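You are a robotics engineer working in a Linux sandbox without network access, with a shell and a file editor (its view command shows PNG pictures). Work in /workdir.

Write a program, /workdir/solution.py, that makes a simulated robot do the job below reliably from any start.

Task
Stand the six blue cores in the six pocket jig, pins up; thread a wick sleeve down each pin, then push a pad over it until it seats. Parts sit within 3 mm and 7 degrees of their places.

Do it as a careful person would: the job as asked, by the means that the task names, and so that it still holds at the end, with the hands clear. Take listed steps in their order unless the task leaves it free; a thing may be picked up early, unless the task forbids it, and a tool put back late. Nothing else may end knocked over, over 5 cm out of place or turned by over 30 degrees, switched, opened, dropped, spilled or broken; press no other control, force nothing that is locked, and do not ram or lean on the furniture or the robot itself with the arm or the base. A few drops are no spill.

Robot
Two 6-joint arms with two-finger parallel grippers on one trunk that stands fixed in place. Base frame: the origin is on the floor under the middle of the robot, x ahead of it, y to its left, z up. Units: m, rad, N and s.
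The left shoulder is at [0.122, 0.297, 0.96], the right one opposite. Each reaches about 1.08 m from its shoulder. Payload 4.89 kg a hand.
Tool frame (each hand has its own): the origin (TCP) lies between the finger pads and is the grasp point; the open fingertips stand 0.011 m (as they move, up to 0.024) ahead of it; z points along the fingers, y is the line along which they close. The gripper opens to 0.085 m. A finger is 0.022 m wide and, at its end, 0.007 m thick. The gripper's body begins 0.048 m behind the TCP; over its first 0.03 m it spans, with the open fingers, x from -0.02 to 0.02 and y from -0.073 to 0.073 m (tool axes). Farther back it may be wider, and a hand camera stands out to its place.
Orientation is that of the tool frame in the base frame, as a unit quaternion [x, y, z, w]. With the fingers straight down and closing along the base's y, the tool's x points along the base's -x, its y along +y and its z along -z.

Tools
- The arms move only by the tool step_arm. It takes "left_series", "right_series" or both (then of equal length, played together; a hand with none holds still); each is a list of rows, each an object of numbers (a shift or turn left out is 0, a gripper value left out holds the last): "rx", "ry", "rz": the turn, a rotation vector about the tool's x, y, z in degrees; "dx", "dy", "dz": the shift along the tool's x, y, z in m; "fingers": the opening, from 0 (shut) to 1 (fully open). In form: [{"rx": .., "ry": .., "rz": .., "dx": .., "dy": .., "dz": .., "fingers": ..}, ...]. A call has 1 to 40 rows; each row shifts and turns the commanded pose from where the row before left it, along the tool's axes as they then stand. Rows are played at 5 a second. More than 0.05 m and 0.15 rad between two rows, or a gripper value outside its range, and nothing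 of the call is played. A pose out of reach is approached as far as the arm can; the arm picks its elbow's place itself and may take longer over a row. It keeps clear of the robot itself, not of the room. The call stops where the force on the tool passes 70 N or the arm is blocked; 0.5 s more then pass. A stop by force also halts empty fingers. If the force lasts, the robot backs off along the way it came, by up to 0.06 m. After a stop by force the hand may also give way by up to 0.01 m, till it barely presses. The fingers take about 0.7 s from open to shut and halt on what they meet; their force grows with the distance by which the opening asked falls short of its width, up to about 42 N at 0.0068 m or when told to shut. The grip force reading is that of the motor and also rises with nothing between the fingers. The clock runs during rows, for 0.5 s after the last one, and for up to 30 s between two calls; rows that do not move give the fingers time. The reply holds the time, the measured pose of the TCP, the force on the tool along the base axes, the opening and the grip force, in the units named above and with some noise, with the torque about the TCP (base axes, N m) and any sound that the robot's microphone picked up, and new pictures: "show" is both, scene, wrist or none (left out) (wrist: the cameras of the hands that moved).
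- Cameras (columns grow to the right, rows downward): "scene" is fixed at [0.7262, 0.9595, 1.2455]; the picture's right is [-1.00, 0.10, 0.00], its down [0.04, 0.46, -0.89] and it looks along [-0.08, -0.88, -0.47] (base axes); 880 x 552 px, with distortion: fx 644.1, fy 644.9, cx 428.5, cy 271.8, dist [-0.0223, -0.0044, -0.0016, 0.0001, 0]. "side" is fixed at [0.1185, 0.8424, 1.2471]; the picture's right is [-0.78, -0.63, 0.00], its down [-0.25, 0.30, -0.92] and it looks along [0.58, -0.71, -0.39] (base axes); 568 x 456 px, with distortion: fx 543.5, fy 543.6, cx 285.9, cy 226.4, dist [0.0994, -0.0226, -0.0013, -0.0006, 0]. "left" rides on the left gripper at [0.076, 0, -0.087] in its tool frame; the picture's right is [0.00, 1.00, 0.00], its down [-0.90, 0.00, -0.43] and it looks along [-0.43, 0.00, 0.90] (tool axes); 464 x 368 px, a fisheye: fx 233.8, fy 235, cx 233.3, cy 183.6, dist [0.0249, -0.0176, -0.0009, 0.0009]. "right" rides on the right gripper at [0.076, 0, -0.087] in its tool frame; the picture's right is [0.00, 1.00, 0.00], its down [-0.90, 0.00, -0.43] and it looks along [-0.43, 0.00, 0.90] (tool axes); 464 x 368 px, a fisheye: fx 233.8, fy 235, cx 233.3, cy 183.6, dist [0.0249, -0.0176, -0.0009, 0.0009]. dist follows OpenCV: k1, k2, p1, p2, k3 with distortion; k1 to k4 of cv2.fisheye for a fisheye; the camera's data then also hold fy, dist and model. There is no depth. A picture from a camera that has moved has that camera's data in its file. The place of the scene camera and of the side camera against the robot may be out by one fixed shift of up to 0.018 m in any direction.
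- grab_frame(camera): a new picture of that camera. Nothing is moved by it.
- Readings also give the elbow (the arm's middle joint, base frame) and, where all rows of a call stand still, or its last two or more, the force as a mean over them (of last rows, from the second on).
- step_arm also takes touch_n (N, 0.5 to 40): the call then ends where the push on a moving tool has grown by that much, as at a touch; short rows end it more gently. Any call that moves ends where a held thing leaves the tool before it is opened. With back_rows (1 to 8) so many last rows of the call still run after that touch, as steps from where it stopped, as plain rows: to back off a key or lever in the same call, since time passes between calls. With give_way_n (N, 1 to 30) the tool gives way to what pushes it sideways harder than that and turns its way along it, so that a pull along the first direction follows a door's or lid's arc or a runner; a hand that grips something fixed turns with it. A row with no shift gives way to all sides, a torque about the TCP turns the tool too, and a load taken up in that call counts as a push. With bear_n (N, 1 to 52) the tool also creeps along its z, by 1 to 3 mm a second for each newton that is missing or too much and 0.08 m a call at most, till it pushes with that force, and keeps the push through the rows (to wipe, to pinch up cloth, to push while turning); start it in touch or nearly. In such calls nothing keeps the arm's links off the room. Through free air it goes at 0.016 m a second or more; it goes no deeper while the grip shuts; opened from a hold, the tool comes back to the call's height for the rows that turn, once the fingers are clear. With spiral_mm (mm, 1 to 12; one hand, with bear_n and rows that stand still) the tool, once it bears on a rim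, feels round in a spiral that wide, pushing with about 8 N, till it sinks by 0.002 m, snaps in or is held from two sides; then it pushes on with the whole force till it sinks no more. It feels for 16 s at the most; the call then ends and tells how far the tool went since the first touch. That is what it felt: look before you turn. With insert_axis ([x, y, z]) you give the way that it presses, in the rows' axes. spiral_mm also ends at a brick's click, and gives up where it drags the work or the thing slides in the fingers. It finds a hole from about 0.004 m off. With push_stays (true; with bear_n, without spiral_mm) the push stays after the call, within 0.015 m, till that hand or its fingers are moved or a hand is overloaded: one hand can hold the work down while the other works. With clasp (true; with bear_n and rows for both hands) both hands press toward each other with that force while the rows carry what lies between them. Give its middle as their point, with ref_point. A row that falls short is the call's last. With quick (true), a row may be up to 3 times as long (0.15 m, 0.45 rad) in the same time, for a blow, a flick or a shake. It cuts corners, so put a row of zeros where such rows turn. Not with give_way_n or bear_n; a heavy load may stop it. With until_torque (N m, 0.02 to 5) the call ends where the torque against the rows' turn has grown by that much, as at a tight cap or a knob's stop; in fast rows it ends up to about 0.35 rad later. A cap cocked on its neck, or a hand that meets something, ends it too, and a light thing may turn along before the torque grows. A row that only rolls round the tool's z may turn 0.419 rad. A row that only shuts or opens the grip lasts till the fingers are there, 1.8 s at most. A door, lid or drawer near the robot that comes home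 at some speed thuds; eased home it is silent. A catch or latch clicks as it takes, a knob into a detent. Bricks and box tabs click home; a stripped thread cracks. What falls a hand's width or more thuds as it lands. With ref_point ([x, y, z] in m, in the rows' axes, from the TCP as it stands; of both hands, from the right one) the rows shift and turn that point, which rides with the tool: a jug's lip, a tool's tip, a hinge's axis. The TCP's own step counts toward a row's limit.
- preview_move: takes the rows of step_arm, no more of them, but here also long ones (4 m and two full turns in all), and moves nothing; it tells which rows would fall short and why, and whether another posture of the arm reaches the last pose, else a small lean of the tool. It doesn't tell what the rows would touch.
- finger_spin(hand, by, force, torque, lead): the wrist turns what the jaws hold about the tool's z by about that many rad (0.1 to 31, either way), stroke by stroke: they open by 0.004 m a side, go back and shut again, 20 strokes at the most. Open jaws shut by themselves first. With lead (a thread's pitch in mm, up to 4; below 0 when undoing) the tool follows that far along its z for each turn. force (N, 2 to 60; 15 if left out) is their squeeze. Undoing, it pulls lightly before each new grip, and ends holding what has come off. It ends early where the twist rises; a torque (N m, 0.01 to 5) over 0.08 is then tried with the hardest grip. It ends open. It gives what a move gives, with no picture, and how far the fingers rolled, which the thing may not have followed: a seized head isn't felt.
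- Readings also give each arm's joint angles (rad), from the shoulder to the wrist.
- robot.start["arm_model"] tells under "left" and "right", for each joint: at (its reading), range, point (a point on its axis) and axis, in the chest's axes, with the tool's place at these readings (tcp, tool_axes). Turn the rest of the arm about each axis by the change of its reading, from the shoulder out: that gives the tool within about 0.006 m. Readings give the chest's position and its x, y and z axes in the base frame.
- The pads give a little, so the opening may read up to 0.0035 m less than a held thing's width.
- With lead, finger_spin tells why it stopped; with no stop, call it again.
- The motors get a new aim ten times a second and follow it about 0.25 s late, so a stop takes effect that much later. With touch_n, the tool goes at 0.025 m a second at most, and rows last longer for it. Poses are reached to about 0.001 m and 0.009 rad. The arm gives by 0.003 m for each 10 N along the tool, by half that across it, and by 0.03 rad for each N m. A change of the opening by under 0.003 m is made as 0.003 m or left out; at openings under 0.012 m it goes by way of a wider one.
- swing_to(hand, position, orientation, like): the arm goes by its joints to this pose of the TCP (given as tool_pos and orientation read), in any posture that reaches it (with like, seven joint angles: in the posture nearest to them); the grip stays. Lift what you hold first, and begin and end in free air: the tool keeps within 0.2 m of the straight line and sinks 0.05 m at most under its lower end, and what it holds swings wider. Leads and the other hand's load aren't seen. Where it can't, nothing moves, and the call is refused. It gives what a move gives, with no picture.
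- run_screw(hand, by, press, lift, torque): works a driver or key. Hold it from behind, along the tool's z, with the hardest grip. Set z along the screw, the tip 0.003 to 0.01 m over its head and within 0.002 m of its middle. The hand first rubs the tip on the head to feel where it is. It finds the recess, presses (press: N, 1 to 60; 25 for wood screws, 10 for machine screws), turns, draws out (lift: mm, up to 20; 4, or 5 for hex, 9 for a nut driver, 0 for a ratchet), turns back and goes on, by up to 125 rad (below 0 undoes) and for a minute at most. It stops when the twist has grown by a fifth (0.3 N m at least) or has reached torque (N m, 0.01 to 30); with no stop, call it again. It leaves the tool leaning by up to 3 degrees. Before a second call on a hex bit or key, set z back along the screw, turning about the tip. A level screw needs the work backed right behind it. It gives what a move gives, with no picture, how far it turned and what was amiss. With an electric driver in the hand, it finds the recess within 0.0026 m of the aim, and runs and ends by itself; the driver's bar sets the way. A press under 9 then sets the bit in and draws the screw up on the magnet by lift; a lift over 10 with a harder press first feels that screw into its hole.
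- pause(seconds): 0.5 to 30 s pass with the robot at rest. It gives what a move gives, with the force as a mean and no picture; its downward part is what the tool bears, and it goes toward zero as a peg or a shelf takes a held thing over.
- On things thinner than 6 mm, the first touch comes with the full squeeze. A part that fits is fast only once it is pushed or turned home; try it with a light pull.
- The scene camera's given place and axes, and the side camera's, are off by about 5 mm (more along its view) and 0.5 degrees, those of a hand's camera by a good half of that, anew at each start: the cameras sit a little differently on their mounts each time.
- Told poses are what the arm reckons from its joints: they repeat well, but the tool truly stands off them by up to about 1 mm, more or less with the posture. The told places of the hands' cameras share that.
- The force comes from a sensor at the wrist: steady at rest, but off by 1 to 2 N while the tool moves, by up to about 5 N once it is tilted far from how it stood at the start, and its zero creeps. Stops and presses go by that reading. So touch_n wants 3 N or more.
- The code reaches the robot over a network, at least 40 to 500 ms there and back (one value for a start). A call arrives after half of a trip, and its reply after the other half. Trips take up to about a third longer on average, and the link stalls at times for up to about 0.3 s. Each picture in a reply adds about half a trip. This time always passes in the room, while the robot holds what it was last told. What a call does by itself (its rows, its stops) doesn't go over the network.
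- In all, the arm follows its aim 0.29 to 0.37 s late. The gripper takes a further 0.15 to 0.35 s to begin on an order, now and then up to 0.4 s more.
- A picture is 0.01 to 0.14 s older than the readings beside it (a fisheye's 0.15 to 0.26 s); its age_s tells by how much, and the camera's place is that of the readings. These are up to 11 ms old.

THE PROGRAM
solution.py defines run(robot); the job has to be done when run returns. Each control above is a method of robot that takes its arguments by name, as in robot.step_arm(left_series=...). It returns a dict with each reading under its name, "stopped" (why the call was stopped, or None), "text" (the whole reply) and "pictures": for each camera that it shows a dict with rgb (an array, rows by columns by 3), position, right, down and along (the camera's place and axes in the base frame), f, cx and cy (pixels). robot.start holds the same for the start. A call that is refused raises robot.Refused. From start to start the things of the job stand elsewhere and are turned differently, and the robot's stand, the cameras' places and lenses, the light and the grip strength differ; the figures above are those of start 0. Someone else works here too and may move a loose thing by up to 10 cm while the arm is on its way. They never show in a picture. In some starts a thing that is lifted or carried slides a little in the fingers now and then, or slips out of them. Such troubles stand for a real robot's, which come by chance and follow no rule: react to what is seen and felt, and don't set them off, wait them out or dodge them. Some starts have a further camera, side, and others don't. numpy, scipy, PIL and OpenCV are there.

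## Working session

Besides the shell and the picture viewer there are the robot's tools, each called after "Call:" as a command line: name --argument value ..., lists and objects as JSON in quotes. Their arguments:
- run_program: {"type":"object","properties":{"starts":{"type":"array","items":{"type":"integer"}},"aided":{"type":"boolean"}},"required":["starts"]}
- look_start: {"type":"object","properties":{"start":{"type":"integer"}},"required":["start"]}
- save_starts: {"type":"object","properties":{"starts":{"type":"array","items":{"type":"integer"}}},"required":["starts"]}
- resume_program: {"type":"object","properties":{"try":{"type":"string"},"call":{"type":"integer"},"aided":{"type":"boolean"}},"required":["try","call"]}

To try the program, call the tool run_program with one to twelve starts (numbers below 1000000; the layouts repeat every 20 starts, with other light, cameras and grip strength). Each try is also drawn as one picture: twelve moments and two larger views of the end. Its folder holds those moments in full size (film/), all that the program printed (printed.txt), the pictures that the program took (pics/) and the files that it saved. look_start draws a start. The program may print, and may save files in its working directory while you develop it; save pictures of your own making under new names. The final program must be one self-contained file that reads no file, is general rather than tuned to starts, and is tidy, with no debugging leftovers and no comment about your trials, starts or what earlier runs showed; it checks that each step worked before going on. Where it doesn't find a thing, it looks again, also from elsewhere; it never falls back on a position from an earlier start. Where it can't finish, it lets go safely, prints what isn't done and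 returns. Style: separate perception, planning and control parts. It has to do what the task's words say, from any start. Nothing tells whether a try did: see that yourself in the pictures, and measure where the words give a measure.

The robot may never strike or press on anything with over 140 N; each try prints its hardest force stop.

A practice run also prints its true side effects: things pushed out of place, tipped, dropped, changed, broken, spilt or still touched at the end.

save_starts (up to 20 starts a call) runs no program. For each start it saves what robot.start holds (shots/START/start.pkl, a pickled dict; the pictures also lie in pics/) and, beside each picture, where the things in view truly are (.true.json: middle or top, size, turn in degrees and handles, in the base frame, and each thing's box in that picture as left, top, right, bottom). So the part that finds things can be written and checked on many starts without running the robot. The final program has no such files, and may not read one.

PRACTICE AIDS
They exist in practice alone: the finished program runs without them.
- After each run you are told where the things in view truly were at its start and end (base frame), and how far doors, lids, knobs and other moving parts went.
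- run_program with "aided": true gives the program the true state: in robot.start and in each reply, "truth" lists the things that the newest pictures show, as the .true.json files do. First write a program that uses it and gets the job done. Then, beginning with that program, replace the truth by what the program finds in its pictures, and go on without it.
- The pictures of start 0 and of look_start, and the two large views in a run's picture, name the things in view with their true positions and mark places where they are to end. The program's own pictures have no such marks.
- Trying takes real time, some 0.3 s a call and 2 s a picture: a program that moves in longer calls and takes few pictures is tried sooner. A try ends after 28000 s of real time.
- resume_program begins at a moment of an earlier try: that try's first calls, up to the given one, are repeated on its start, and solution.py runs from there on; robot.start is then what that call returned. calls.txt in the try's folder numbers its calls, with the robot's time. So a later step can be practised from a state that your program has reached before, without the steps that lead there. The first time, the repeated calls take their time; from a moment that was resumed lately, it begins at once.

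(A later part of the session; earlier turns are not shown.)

View /workdir/pics/ov0.png

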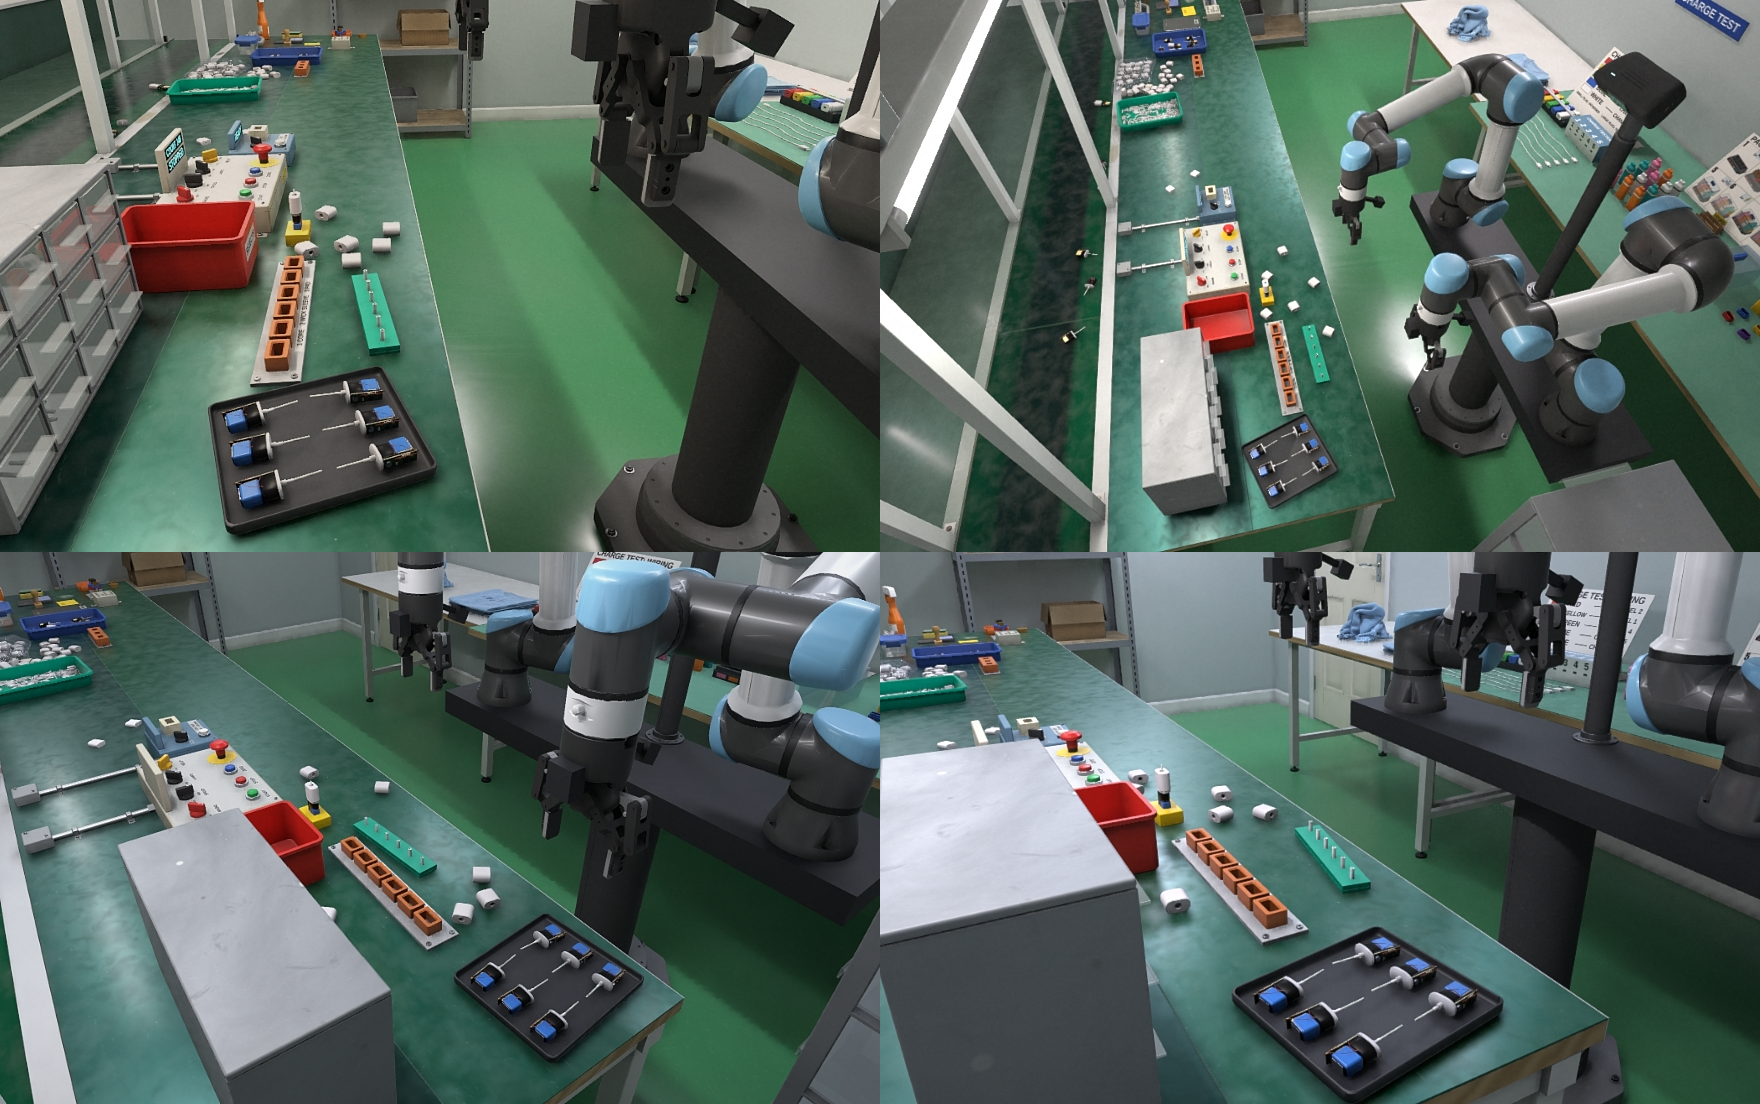

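View /workdir/pics/ov1.png

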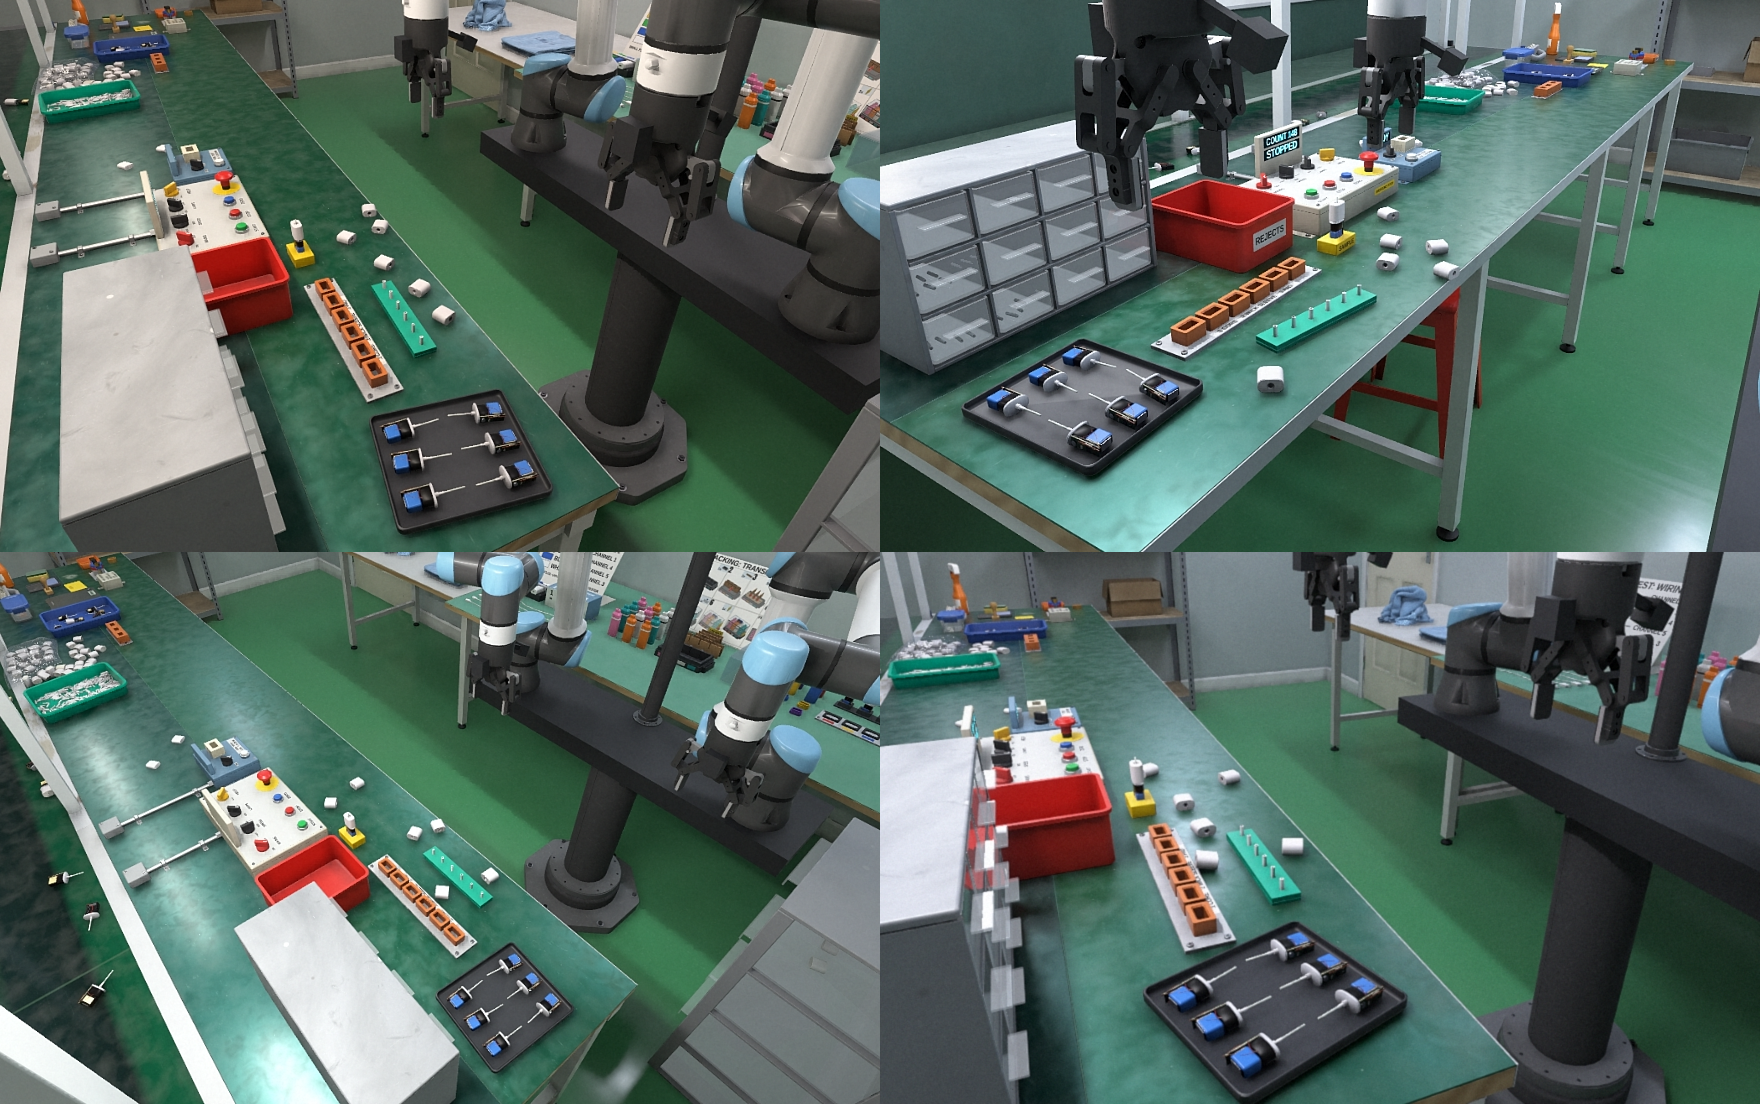

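View /workdir/pics/ov2.png

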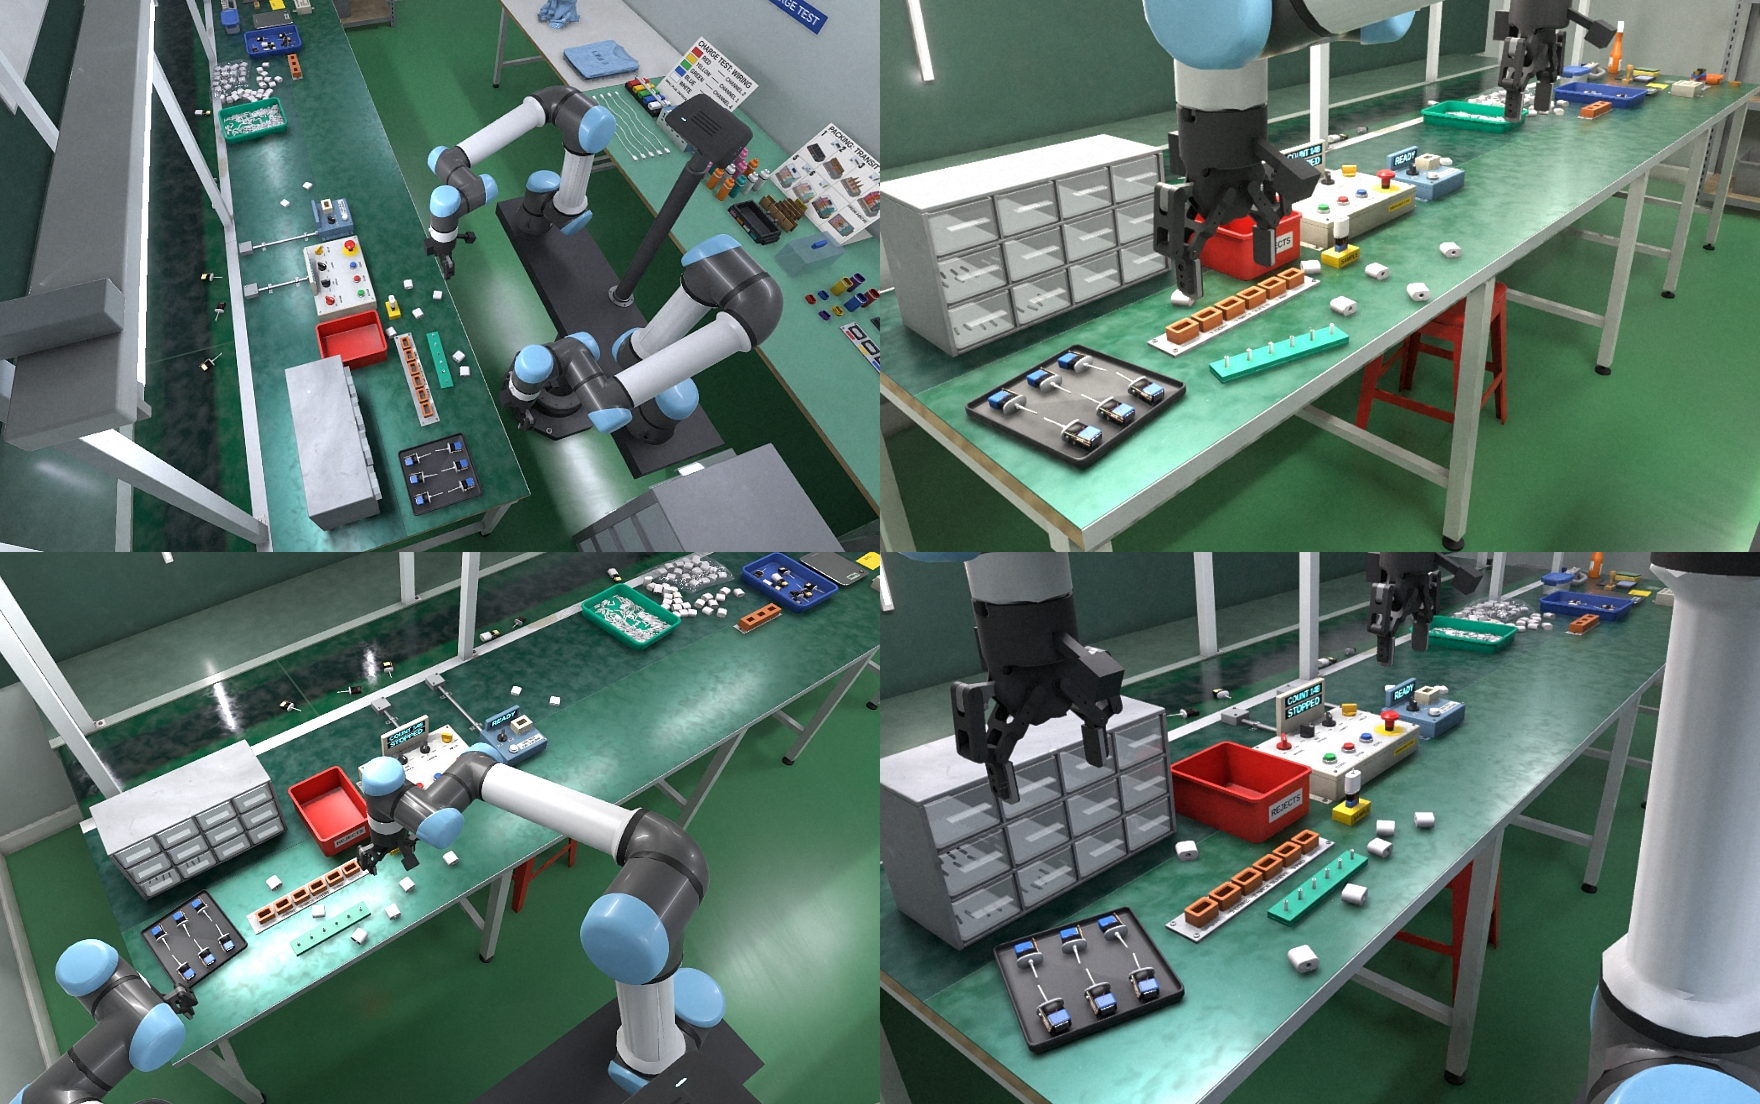

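View /workdir/pics/ov3.png

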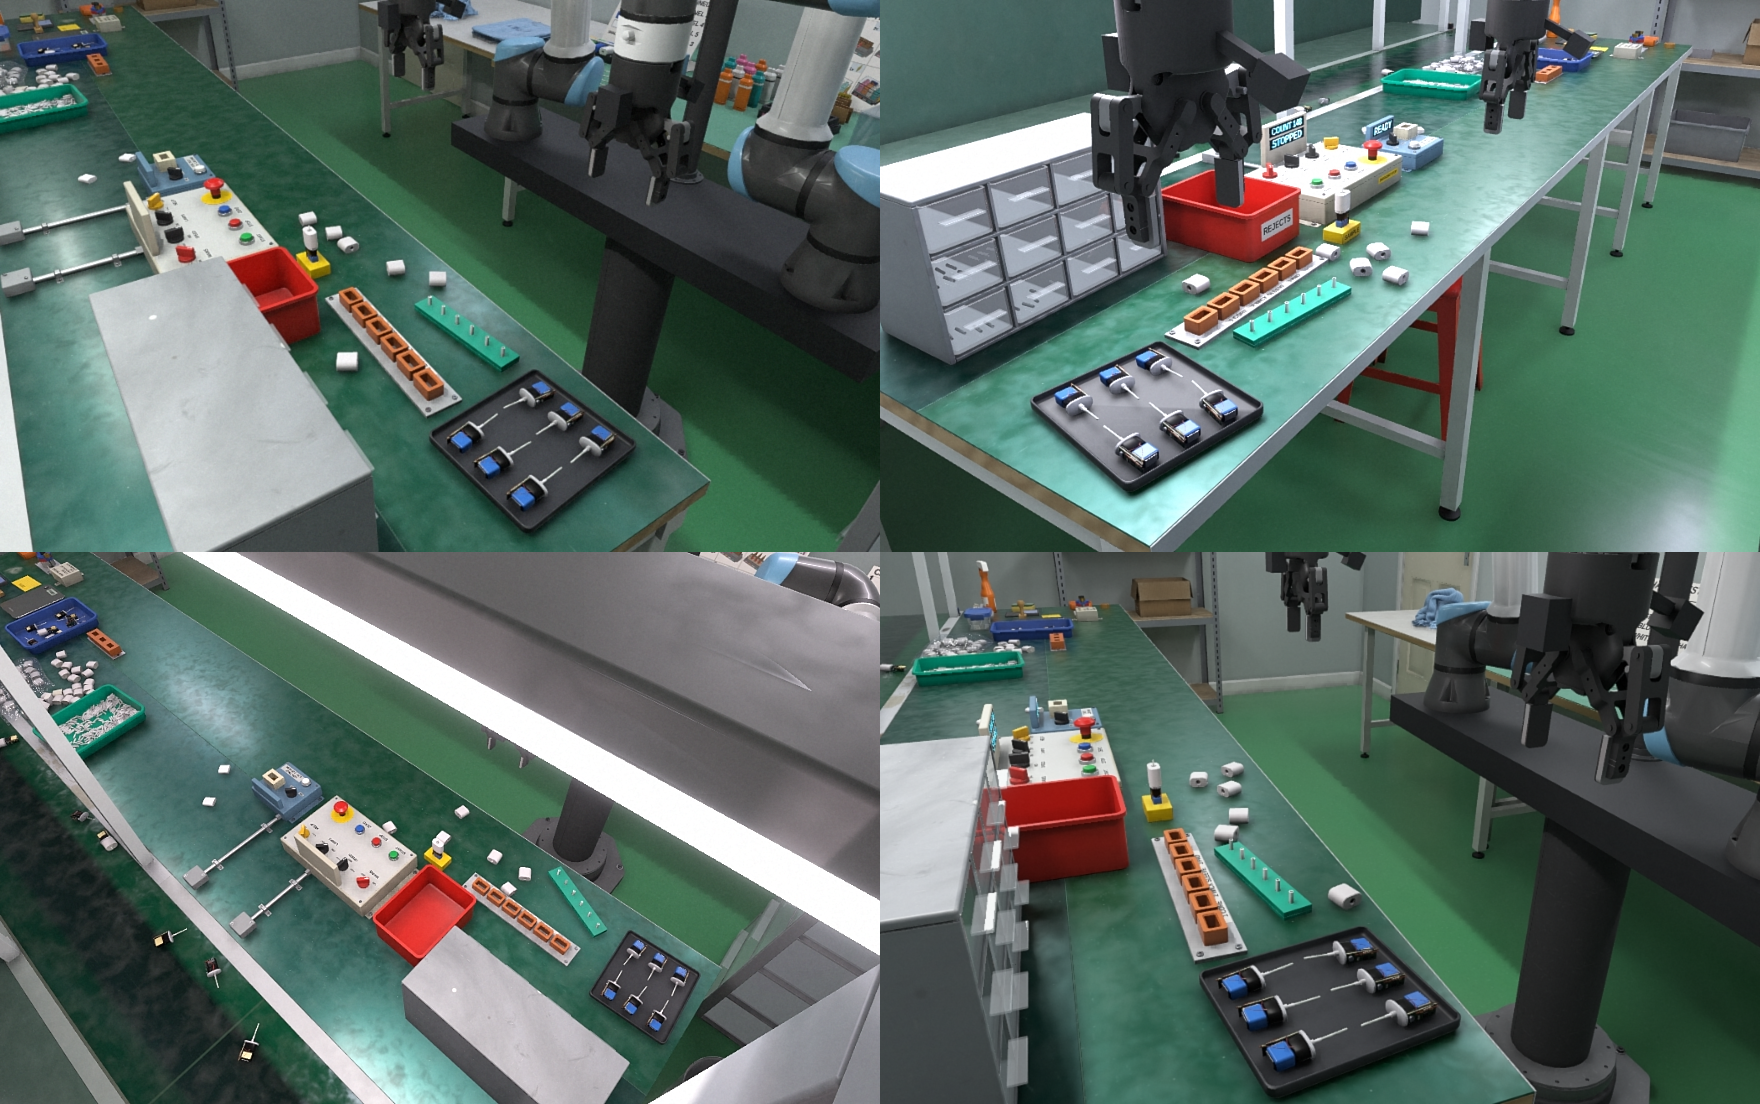

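View /workdir/pics/ov4.png

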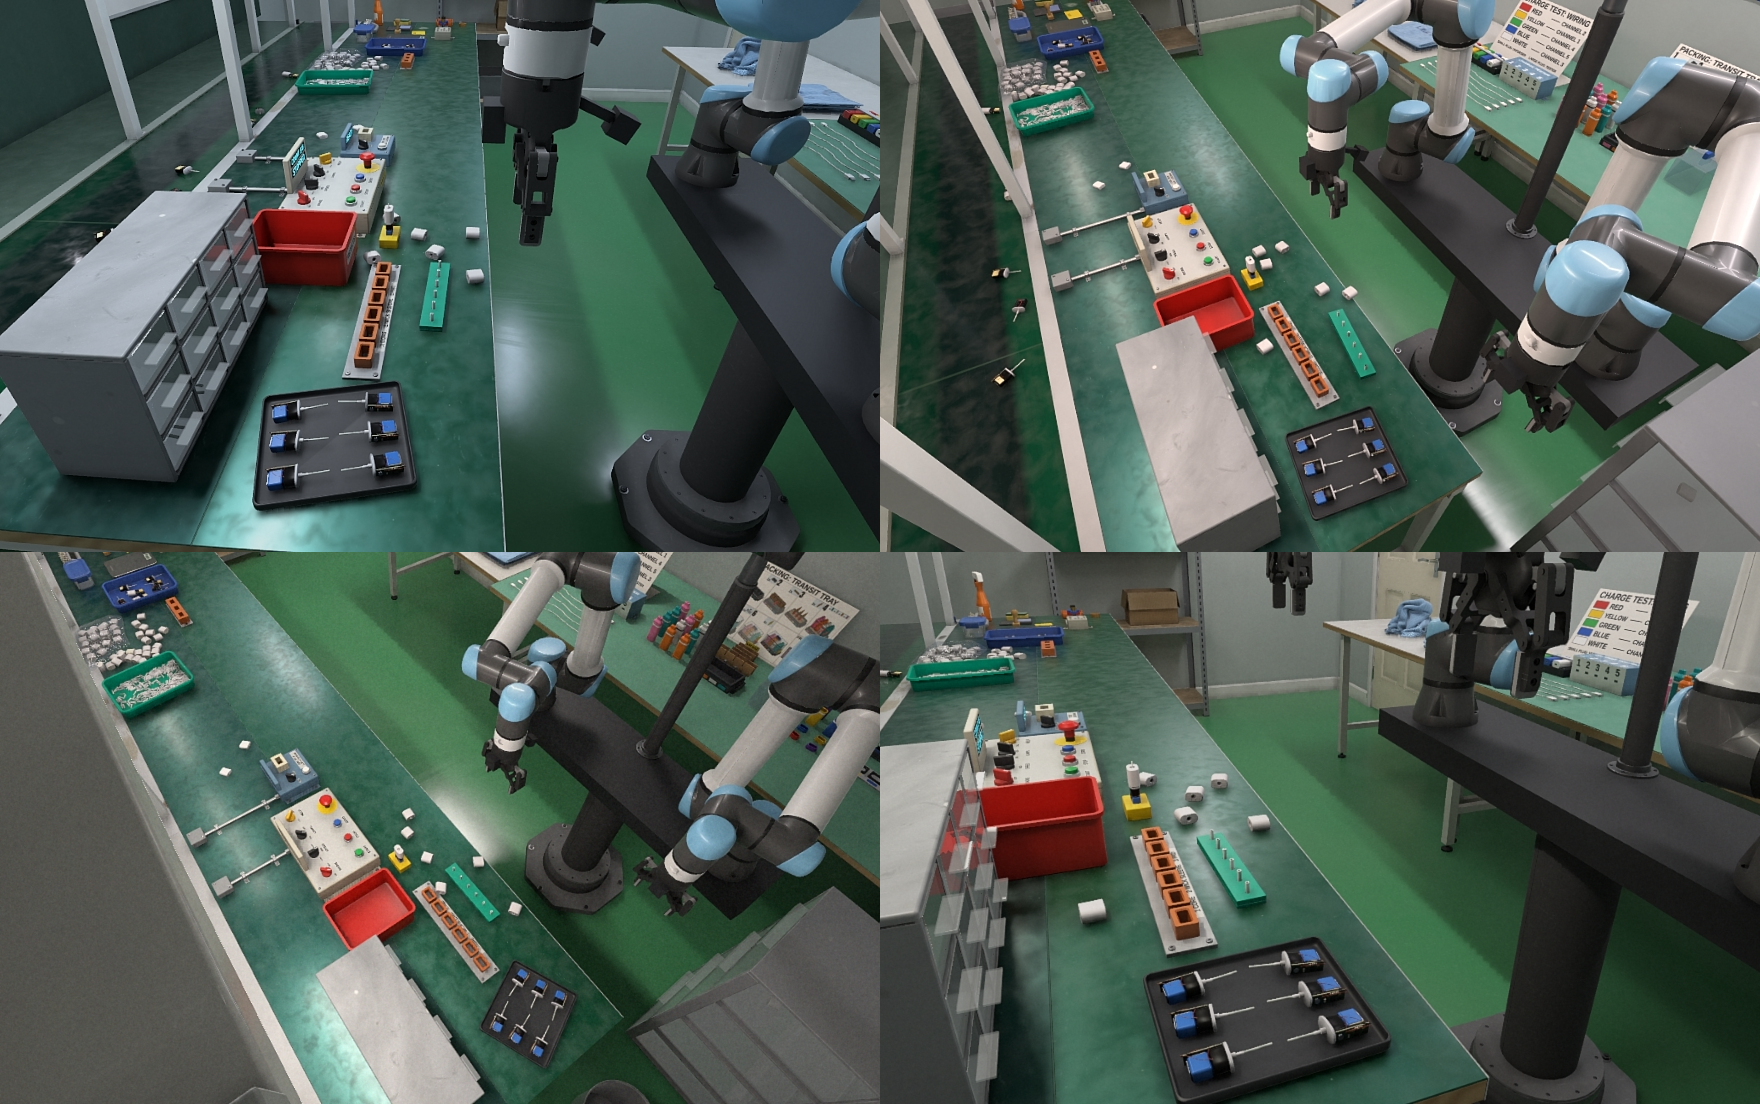

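```bash
cd /workdir; 
python3 - <<'E'
import pickle,json,glob,numpy as np,cv2
def g(i,c='scene'): return pickle.load(open(f'shots/{i}/start.pkl','rb'))['pictures'][c]['rgb'][...,::-1]
a=cv2.resize(g(19)[190:552,230:530],None,fx=3,fy=3,interpolation=cv2.INTER_CUBIC)
b=cv2.resize(g(5)[190:552,180:480],None,fx=3,fy=3,interpolation=cv2.INTER_CUBIC)
cv2.imwrite('pics/z.png',np.hstack([a,b]))
E
```

```text
(no output)
```

View /workdir/pics/z.png

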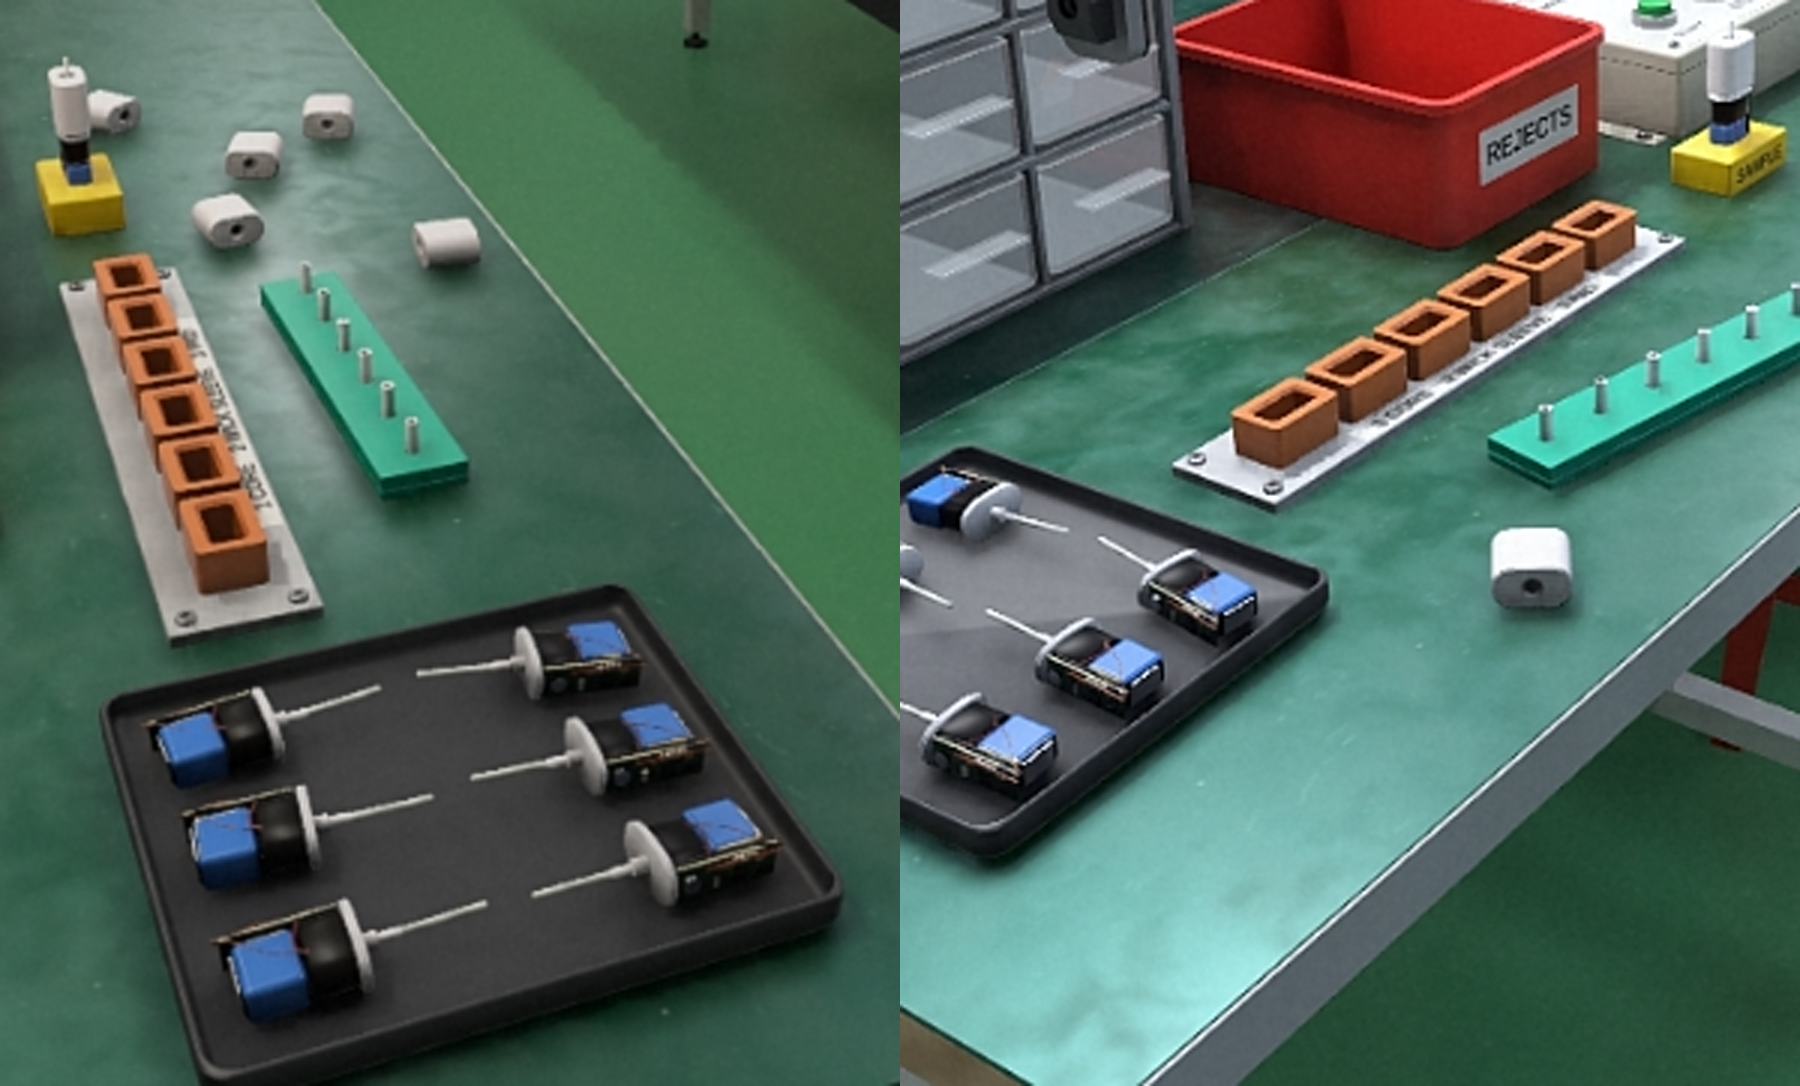

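```bash
cd /workdir; mkdir -p dev; cat > dev/base.py <<'E'
import numpy as np, pickle, time, os
from scipy.spatial.transform import Rotation as Rot

def pose(r, h):
    return np.array(r[h+'_tool_pos'], float), Rot.from_quat(r[h+'_orientation']).as_matrix()

def frame(yaw=0., tilt=0.):
    R0 = np.diag([-1., 1, -1])
    return Rot.from_euler('z', yaw, degrees=True).as_matrix() @ R0 @ Rot.from_euler('y', tilt, degrees=True).as_matrix()

def rows_between(p0, R0, p1, R1, step=0.04, turn=0.13):
    rv = Rot.from_matrix(R0.T @ R1).as_rotvec()
    n = max(1, int(np.ceil(max(np.linalg.norm(p1-p0)/step, np.linalg.norm(rv)/turn))))
    out = []; R = R0
    for i in range(n):
        d = R.T @ (p1-p0)/n
        a = np.degrees(rv/n)
        out.append(dict(dx=float(d[0]), dy=float(d[1]), dz=float(d[2]), rx=float(a[0]), ry=float(a[1]), rz=float(a[2])))
        R = R @ Rot.from_rotvec(rv/n).as_matrix()
    return out

class Bot:
    def __init__(s, robot):
        s.robot = robot; s.r = robot.start; s.log = []
    def pose(s, h): return pose(s.r, h)
    def step(s, **k):
        s.r = s.robot.step_arm(**k); return s.r
    def move(s, h, p, R, fingers=None, step=0.04, still=2, **k):
        p = np.array(p, float)
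        rows = rows_between(*s.pose(h), p, R, step) + [dict() for _ in range(still)]
        if fingers is not None: rows[0]['fingers'] = fingers
        for i in range(0, len(rows), 40):
            s.step(**{h+'_series': rows[i:i+40]}, **k)
        q, Q = s.pose(h)
        print(h, 't', s.r['time'], 'err', np.round((q-p)*1000, 2), np.round(np.degrees(Rot.from_matrix(Q@R.T).as_rotvec()), 2), s.r['stopped'], s.r[h+'_ft_force'], s.r[h+'_width'])
        return s.r
    def snap(s, cam, tag):
        r = s.robot.grab_frame(camera=cam)
        s.log.append((tag, cam, r, {k: v for k, v in s.r.items() if k != 'pictures'}))
        return r
    def save(s):
        pickle.dump(s.log, open('log.pkl', 'wb'))
E
cat > solution.py <<'E'
import sys, os, time
sys.path.insert(0, '/workdir/dev')
from base import *
def run(robot):
    print(os.getcwd(), [m for m in dir(robot) if not m.startswith('_')])
    for t in robot.start['truth']: print(t)
    b = Bot(robot)
    t0=time.time()
    r=b.move('left', [0.76, 0.42, 0.92], frame(0, 0)); print(r['text']); print(time.time()-t0)
    r=b.snap('left', 'tray'); print(r.keys(), r['text']); print(time.time()-t0)
    for t in r.get('truth',[]): print(t)
    b.move('left', [0.76, 0.42, 0.92], frame(0, 0))
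    b.move('left', [0.76, 0.42, 0.92], frame(0, 0))
    b.move('left', [0.76, 0.42, 0.82], frame(0, 0)); b.snap('left', 'tray2')
    b.move('left', [0.76, 0.42, 0.92], frame(0, 0))
    b.move('left', [0.80, 0.18, 0.92], frame(0, 0)); r=b.snap('left', 'jig')
    for t in r.get('truth',[]): print(t)
    b.move('left', [0.83, 0.2, 0.83], frame(0, 0)); b.snap('left', 'jig2')
    b.move('left', [0.72, 0.186, 0.81], frame(0, 0)); b.snap('left', 'rack')
    b.move('left', [0.72, 0.186, 0.81], frame(0, 0), fingers=0.15); b.snap('left', 'rack2')
    b.move('left', [0.72, 0.186, 0.9], frame(0, 0), fingers=0.)
    b.move('left', [0.62, 0.30, 1.0], frame(0, 0), fingers=0.)
    b.move('right', [0.72, -0.06, 0.9], frame(0, 0)); b.snap('right', 'pads')
    b.move('right', [0.74, -0.15, 0.85], frame(0, -45)); b.snap('right', 'sample')
    b.snap('scene','s')
    b.move('right', [0.6, 0.1, 1.05], frame(90, -70)); b.snap('right', 'hand'); b.snap('scene','s');b.snap('side','s')
    print(time.time()-t0)
    b.save()
E
```

```text
(no output)
```

Call:
run_program --starts '[0]' --aided true

```text
start 0: the program ran to its end; ended at 30 s after 26 calls; force stops 0; side effects: none; picture: runs/002_start0/film.png
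truly, at the start (base frame, m): blue core middle [0.725, 0.467, 0.773], turned 110.0 degrees; long wick sleeve middle [0.71, 0.253, 0.776], turned -83.0 degrees; blue core middle [0.741, 0.413, 0.773], turned 106.0 degrees; long wick sleeve middle [0.714, 0.219, 0.776], turned -83.0 degrees; blue core middle [0.756, 0.359, 0.773], turned 100.0 degrees; long wick sleeve middle [0.718, 0.186, 0.776], turned -83.0 degrees; blue core middle [0.816, 0.493, 0.773], turned -75.0 degrees; long wick sleeve middle [0.721, 0.152, 0.776], turned -83.0 degrees; blue core middle [0.832, 0.439, 0.773], turned -80.0 degrees; long wick sleeve middle [0.725, 0.118, 0.776], turned -83.0 degrees; blue core middle [0.847, 0.385, 0.773], turned -72.0 degrees; long wick sleeve middle [0.729, 0.084, 0.776], turned -83.0 degrees; bored pad middle [0.751, 0.014, 0.769], turned -89.0 degrees; bored pad middle [0.681, -0.107, 0.769], turned -91.0 degrees; bored pad middle [0.76, -0.051, 0.769], turned 137.0 degrees; bored pad middle [0.801, -0.196, 0.769], turned 148.0 degrees
truly, at the end (base frame, m): blue core middle [0.725, 0.467, 0.773], turned 110.0 degrees; long wick sleeve middle [0.71, 0.253, 0.776], turned -83.0 degrees; blue core middle [0.741, 0.413, 0.773], turned 106.0 degrees; long wick sleeve middle [0.714, 0.219, 0.776], turned -83.0 degrees; blue core middle [0.756, 0.359, 0.773], turned 100.0 degrees; long wick sleeve middle [0.718, 0.186, 0.776], turned -83.0 degrees; blue core middle [0.816, 0.493, 0.773], turned -75.0 degrees; long wick sleeve middle [0.721, 0.152, 0.776], turned -83.0 degrees; blue core middle [0.832, 0.439, 0.773], turned -80.0 degrees; long wick sleeve middle [0.725, 0.118, 0.776], turned -83.0 degrees; blue core middle [0.847, 0.385, 0.773], turned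 -72.0 degrees; long wick sleeve middle [0.729, 0.084, 0.776], turned -83.0 degrees; bored pad middle [0.751, 0.014, 0.769], turned -89.0 degrees; bored pad middle [0.681, -0.107, 0.769], turned -91.0 degrees; bored pad middle [0.76, -0.051, 0.769], turned 137.0 degrees; bored pad middle [0.801, -0.196, 0.769], turned 148.0 degrees
e': [0.714, 0.219, 0.776], 'size': [0.006, 0.006, 0.022], 'yaw': -83.0, 'tilt': 0, 'foot_top_z': [0.765, 0.787]}
{'name': 'blue core', 'centre': [0.756, 0.359, 0.773], 'size': [0.032, 0.018, 0.08], 'yaw': 100.0, 'tilt': 86, 'foot_top_z': [0.761, 0.785]}
{'name': 'long wick sleeve', 'centre': [0.718, 0.186, 0.776], 'size': [0.006, 0.006, 0.022], 'yaw': -83.0, 'tilt': 0, 'foot_top_z': [0.765, 0.787]}
{'name': 'blue core', 'centre': [0.816, 0.493, 0.773], 'size': [0.032, 0.018, 0.08], 'yaw': -75.0, 'tilt': 86, 'foot_top_z': [0.761, 0.785]}
{'name': 'long wick sleeve', 'centre': [0.721, 0.152, 0.776], 'size': [0.006, 0.006, 0.022], 'yaw': -83.0, 'tilt': 0, 'foot_top_z': [0.765, 0.787]}
{'name': 'blue core', 'centre': [0.832, 0.439, 0.773], 'size': [0.032, 0.018, 0.08], 'yaw': -80.0, 'tilt': 86, 'foot_top_z': [0.761, 0.785]}
{'name': 'long wick sleeve', 'centre': [0.725, 0.118, 0.776], 'size': [0.006, 0.006, 0.022], 'yaw': -83.0, 'tilt': 0, 'foot_top_z': [0.765, 0.787]}
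{'name': 'blue core', 'centre': [0.847, 0.385, 0.773], 'size': [0.032, 0.018, 0.08], 'yaw': -72.0, 'tilt': 86, 'foot_top_z': [0.761, 0.785]}
{'name': 'long wick sleeve', 'centre': [0.729, 0.084, 0.776], 'size': [0.006, 0.006, 0.022], 'yaw': -83.0, 'tilt': 0, 'foot_top_z': [0.765, 0.787]}
{'name': 'bored pad', 'centre': [0.751, 0.014, 0.769], 'size': [0.032, 0.018, 0.03], 'yaw': -89.0, 'tilt': 90, 'foot_top_z': [0.76, 0.779]}
{'name': 'bored pad', 'centre': [0.681, -0.107, 0.769], 'size': [0.032, 0.018, 0.03], 'yaw': -91.0, 'tilt': 90, 'foot_top_z': [0.76, 0.779]}
{'name': 'bored pad', 'centre': [0.76, -0.051, 0.769], 'size': [0.032, 0.018, 0.03], 'yaw': 137.0, 'tilt': 90, 'foot_top_z': [0.76, 0.779]}
{'name': 'bored pad', 'centre': [0.801, -0.196, 0.769], 'size': [0.032, 0.018, 0.03], 'yaw': 148.0, 'tilt': 90, 'foot_top_z': [0.76, 0.779]}
left t 13.4 err [ 0.7  0.4 -0.2] [0.   0.11 0.  ] None [-0.1, -0.3, 0.3] 0.0851
left t 15.2 err [-0.1 -0.1  0.6] [-0.11 -0.11  0.  ] None [0.3, 0.4, 0.3] 0.0851
left t 16.6 err [ 0.1 -0.1 -0.7] [-0.11 -0.11  0.  ] None [0.3, 0.2, 0.2] 0.0125
left t 18.5 err [-0.2 -0.2  0.5] [-0.11 -0.11  0.  ] None [-0.2, 0.1, -0.4] 0.0
left t 20.6 err [ 0.3 -1.   0.4] [ 0.34  0.11 -0.11] None [-0.2, -0.3, 0.2] 0.0
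right t 23.1 err [ 0.6 -0.3  0. ] [ 0.11  0.   -0.11] None [-0.8, 0.3, 0.5] 0.0851
right t 25.7 err [0.3 0.6 0.8] [-0.24 -0.18  0.27] None [-0.7, 0.9, -0.4] 0.0851
right t 29.7 err [ 0.4 -0.2  1. ] [-0.04  0.21 -0.15] None [-1.3, -1.2, 0.4] 0.0851
43.732197999954224
```

```bash
cd /workdir; ls runs/002_start0 runs/002_start0/*/ | head -80; grep -v "^{'name" runs/002_start0/printed.txt | cut -c1-400| head -90; cat runs/002_start0/calls.txt | cut -c1-200 | head -12
```

```text
runs/002_start0:
calls.txt
film
film.png
log.pkl
pics
printed.txt
solution.py

runs/002_start0/film/:
00_0s.png
01_5s.png
02_5s.png
03_12s.png
04_17s.png
05_17s.png
06_23s.png
07_23s.png
08_26s.png
09_30s.png
10_30s.png
11_30s.png

runs/002_start0/pics/:
000_left.json
000_left.png
000_right.json
000_right.png
000_scene.json
000_scene.png
000_side.json
000_side.png
002_left.json
002_left.png
007_left.json
007_left.png
011_left.json
011_left.png
013_left.json
013_left.png
015_left.json
015_left.png
018_left.json
018_left.png
023_right.json
023_right.png
025_right.json
025_right.png
026_scene.json
026_scene.png
028_right.json
028_right.png
029_scene.json
029_scene.png
030_side.json
030_side.png
/workdir/runs/002_start0 ['Refused', 'start']
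left t 2.7 err [-0.6  0.6 -0.2] [ 0.11  0.   -0.23] None [-0.6, 0.0, 0.1] 0.0851
time: 2.7
left_tool_pos: [0.7594, 0.4206, 0.9198]
left_orientation: [0.002, 1.0, 0.001, 0.0]
left_ft_force: [-0.6, 0.0, 0.1]
left_mean force: [0.36, -0.03, -0.33]
left_torque: [-0.02, -0.07, 0.01]
left_width: 0.0851
left_gripper_force: 0.1
left_joint angles: [-0.192, 0.565, 0.0, 1.419, 1.983, 1.573, -0.195]
left_elbow: [0.285, 0.457, 1.319]
right_tool_pos: [0.56, -0.0209, 1.0905]
right_orientation: [0.001, 1.0, 0.001, 0.0]
right_ft_force: [-1.1, 0.0, -0.1]
right_mean force: [-0.87, 0.15, -0.3]
right_torque: [0.01, -0.12, -0.01]
right_width: 0.0851
right_gripper_force: 0.2
right_joint angles: [0.463, 0.321, 0.0, 1.328, 1.651, 1.569, 0.463]
right_elbow: [0.1769, -0.354, 1.363]
left joints allow a turn about the tool's z of: [2.793, -3.142]
chest position: [0.0, -0.0001, 0.96]
chest axes: [[1.0, -0.0001, 0.0], [0.0001, 1.0, 0.0], [0.0, 0.0, 1.0]]
2.0520548820495605
dict_keys(['stopped', 'text', 'taken', 'truth', 'pictures']) taken
3.4059765338897705
left t 4.2 err [ 0.2 -0.4  0.7] [0.11 0.   0.34] None [-0.5, 0.2, -0.1] 0.0851
left t 5.5 err [ 0.3  0.4 -0.3] [-0.23  0.   -0.11] None [-0.4, -0.3, -0.1] 0.0851
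left t 7.2 err [-0.3  0.5  0.1] [-0.23  0.   -0.11] None [-0.3, 0.1, -0.1] 0.0851
left t 9.1 err [ 0.2 -1.2  0.1] [ 0.34  0.   -0.11] None [-0.4, 0.0, -0.4] 0.0851
left t 11.6 err [ 0.6  0.4 -0.2] [0.   0.11 0.46] None [-0.3, 0.0, -0.3] 0.0851
left t 13.4 err [ 0.7  0.4 -0.2] [0.   0.11 0.  ] None [-0.1, -0.3, 0.3] 0.0851
left t 15.2 err [-0.1 -0.1  0.6] [-0.11 -0.11  0.  ] None [0.3, 0.4, 0.3] 0.0851
left t 16.6 err [ 0.1 -0.1 -0.7] [-0.11 -0.11  0.  ] None [0.3, 0.2, 0.2] 0.0125
left t 18.5 err [-0.2 -0.2  0.5] [-0.11 -0.11  0.  ] None [-0.2, 0.1, -0.4] 0.0
left t 20.6 err [ 0.3 -1.   0.4] [ 0.34  0.11 -0.11] None [-0.2, -0.3, 0.2] 0.0
right t 23.1 err [ 0.6 -0.3  0. ] [ 0.11  0.   -0.11] None [-0.8, 0.3, 0.5] 0.0851
right t 25.7 err [0.3 0.6 0.8] [-0.24 -0.18  0.27] None [-0.7, 0.9, -0.4] 0.0851
right t 29.7 err [ 0.4 -0.2  1. ] [-0.04  0.21 -0.15] None [-1.3, -1.2, 0.4] 0.0851
43.732197999954224
1 2.7 s step_arm
2 2.8 s grab_frame
3 4.2 s step_arm
4 5.5 s step_arm
5 7.2 s step_arm
6 7.3 s grab_frame
7 9.1 s step_arm
8 11.6 s step_arm
9 11.6 s grab_frame
10 13.4 s step_arm
11 13.5 s grab_frame
12 15.2 s step_arm
```

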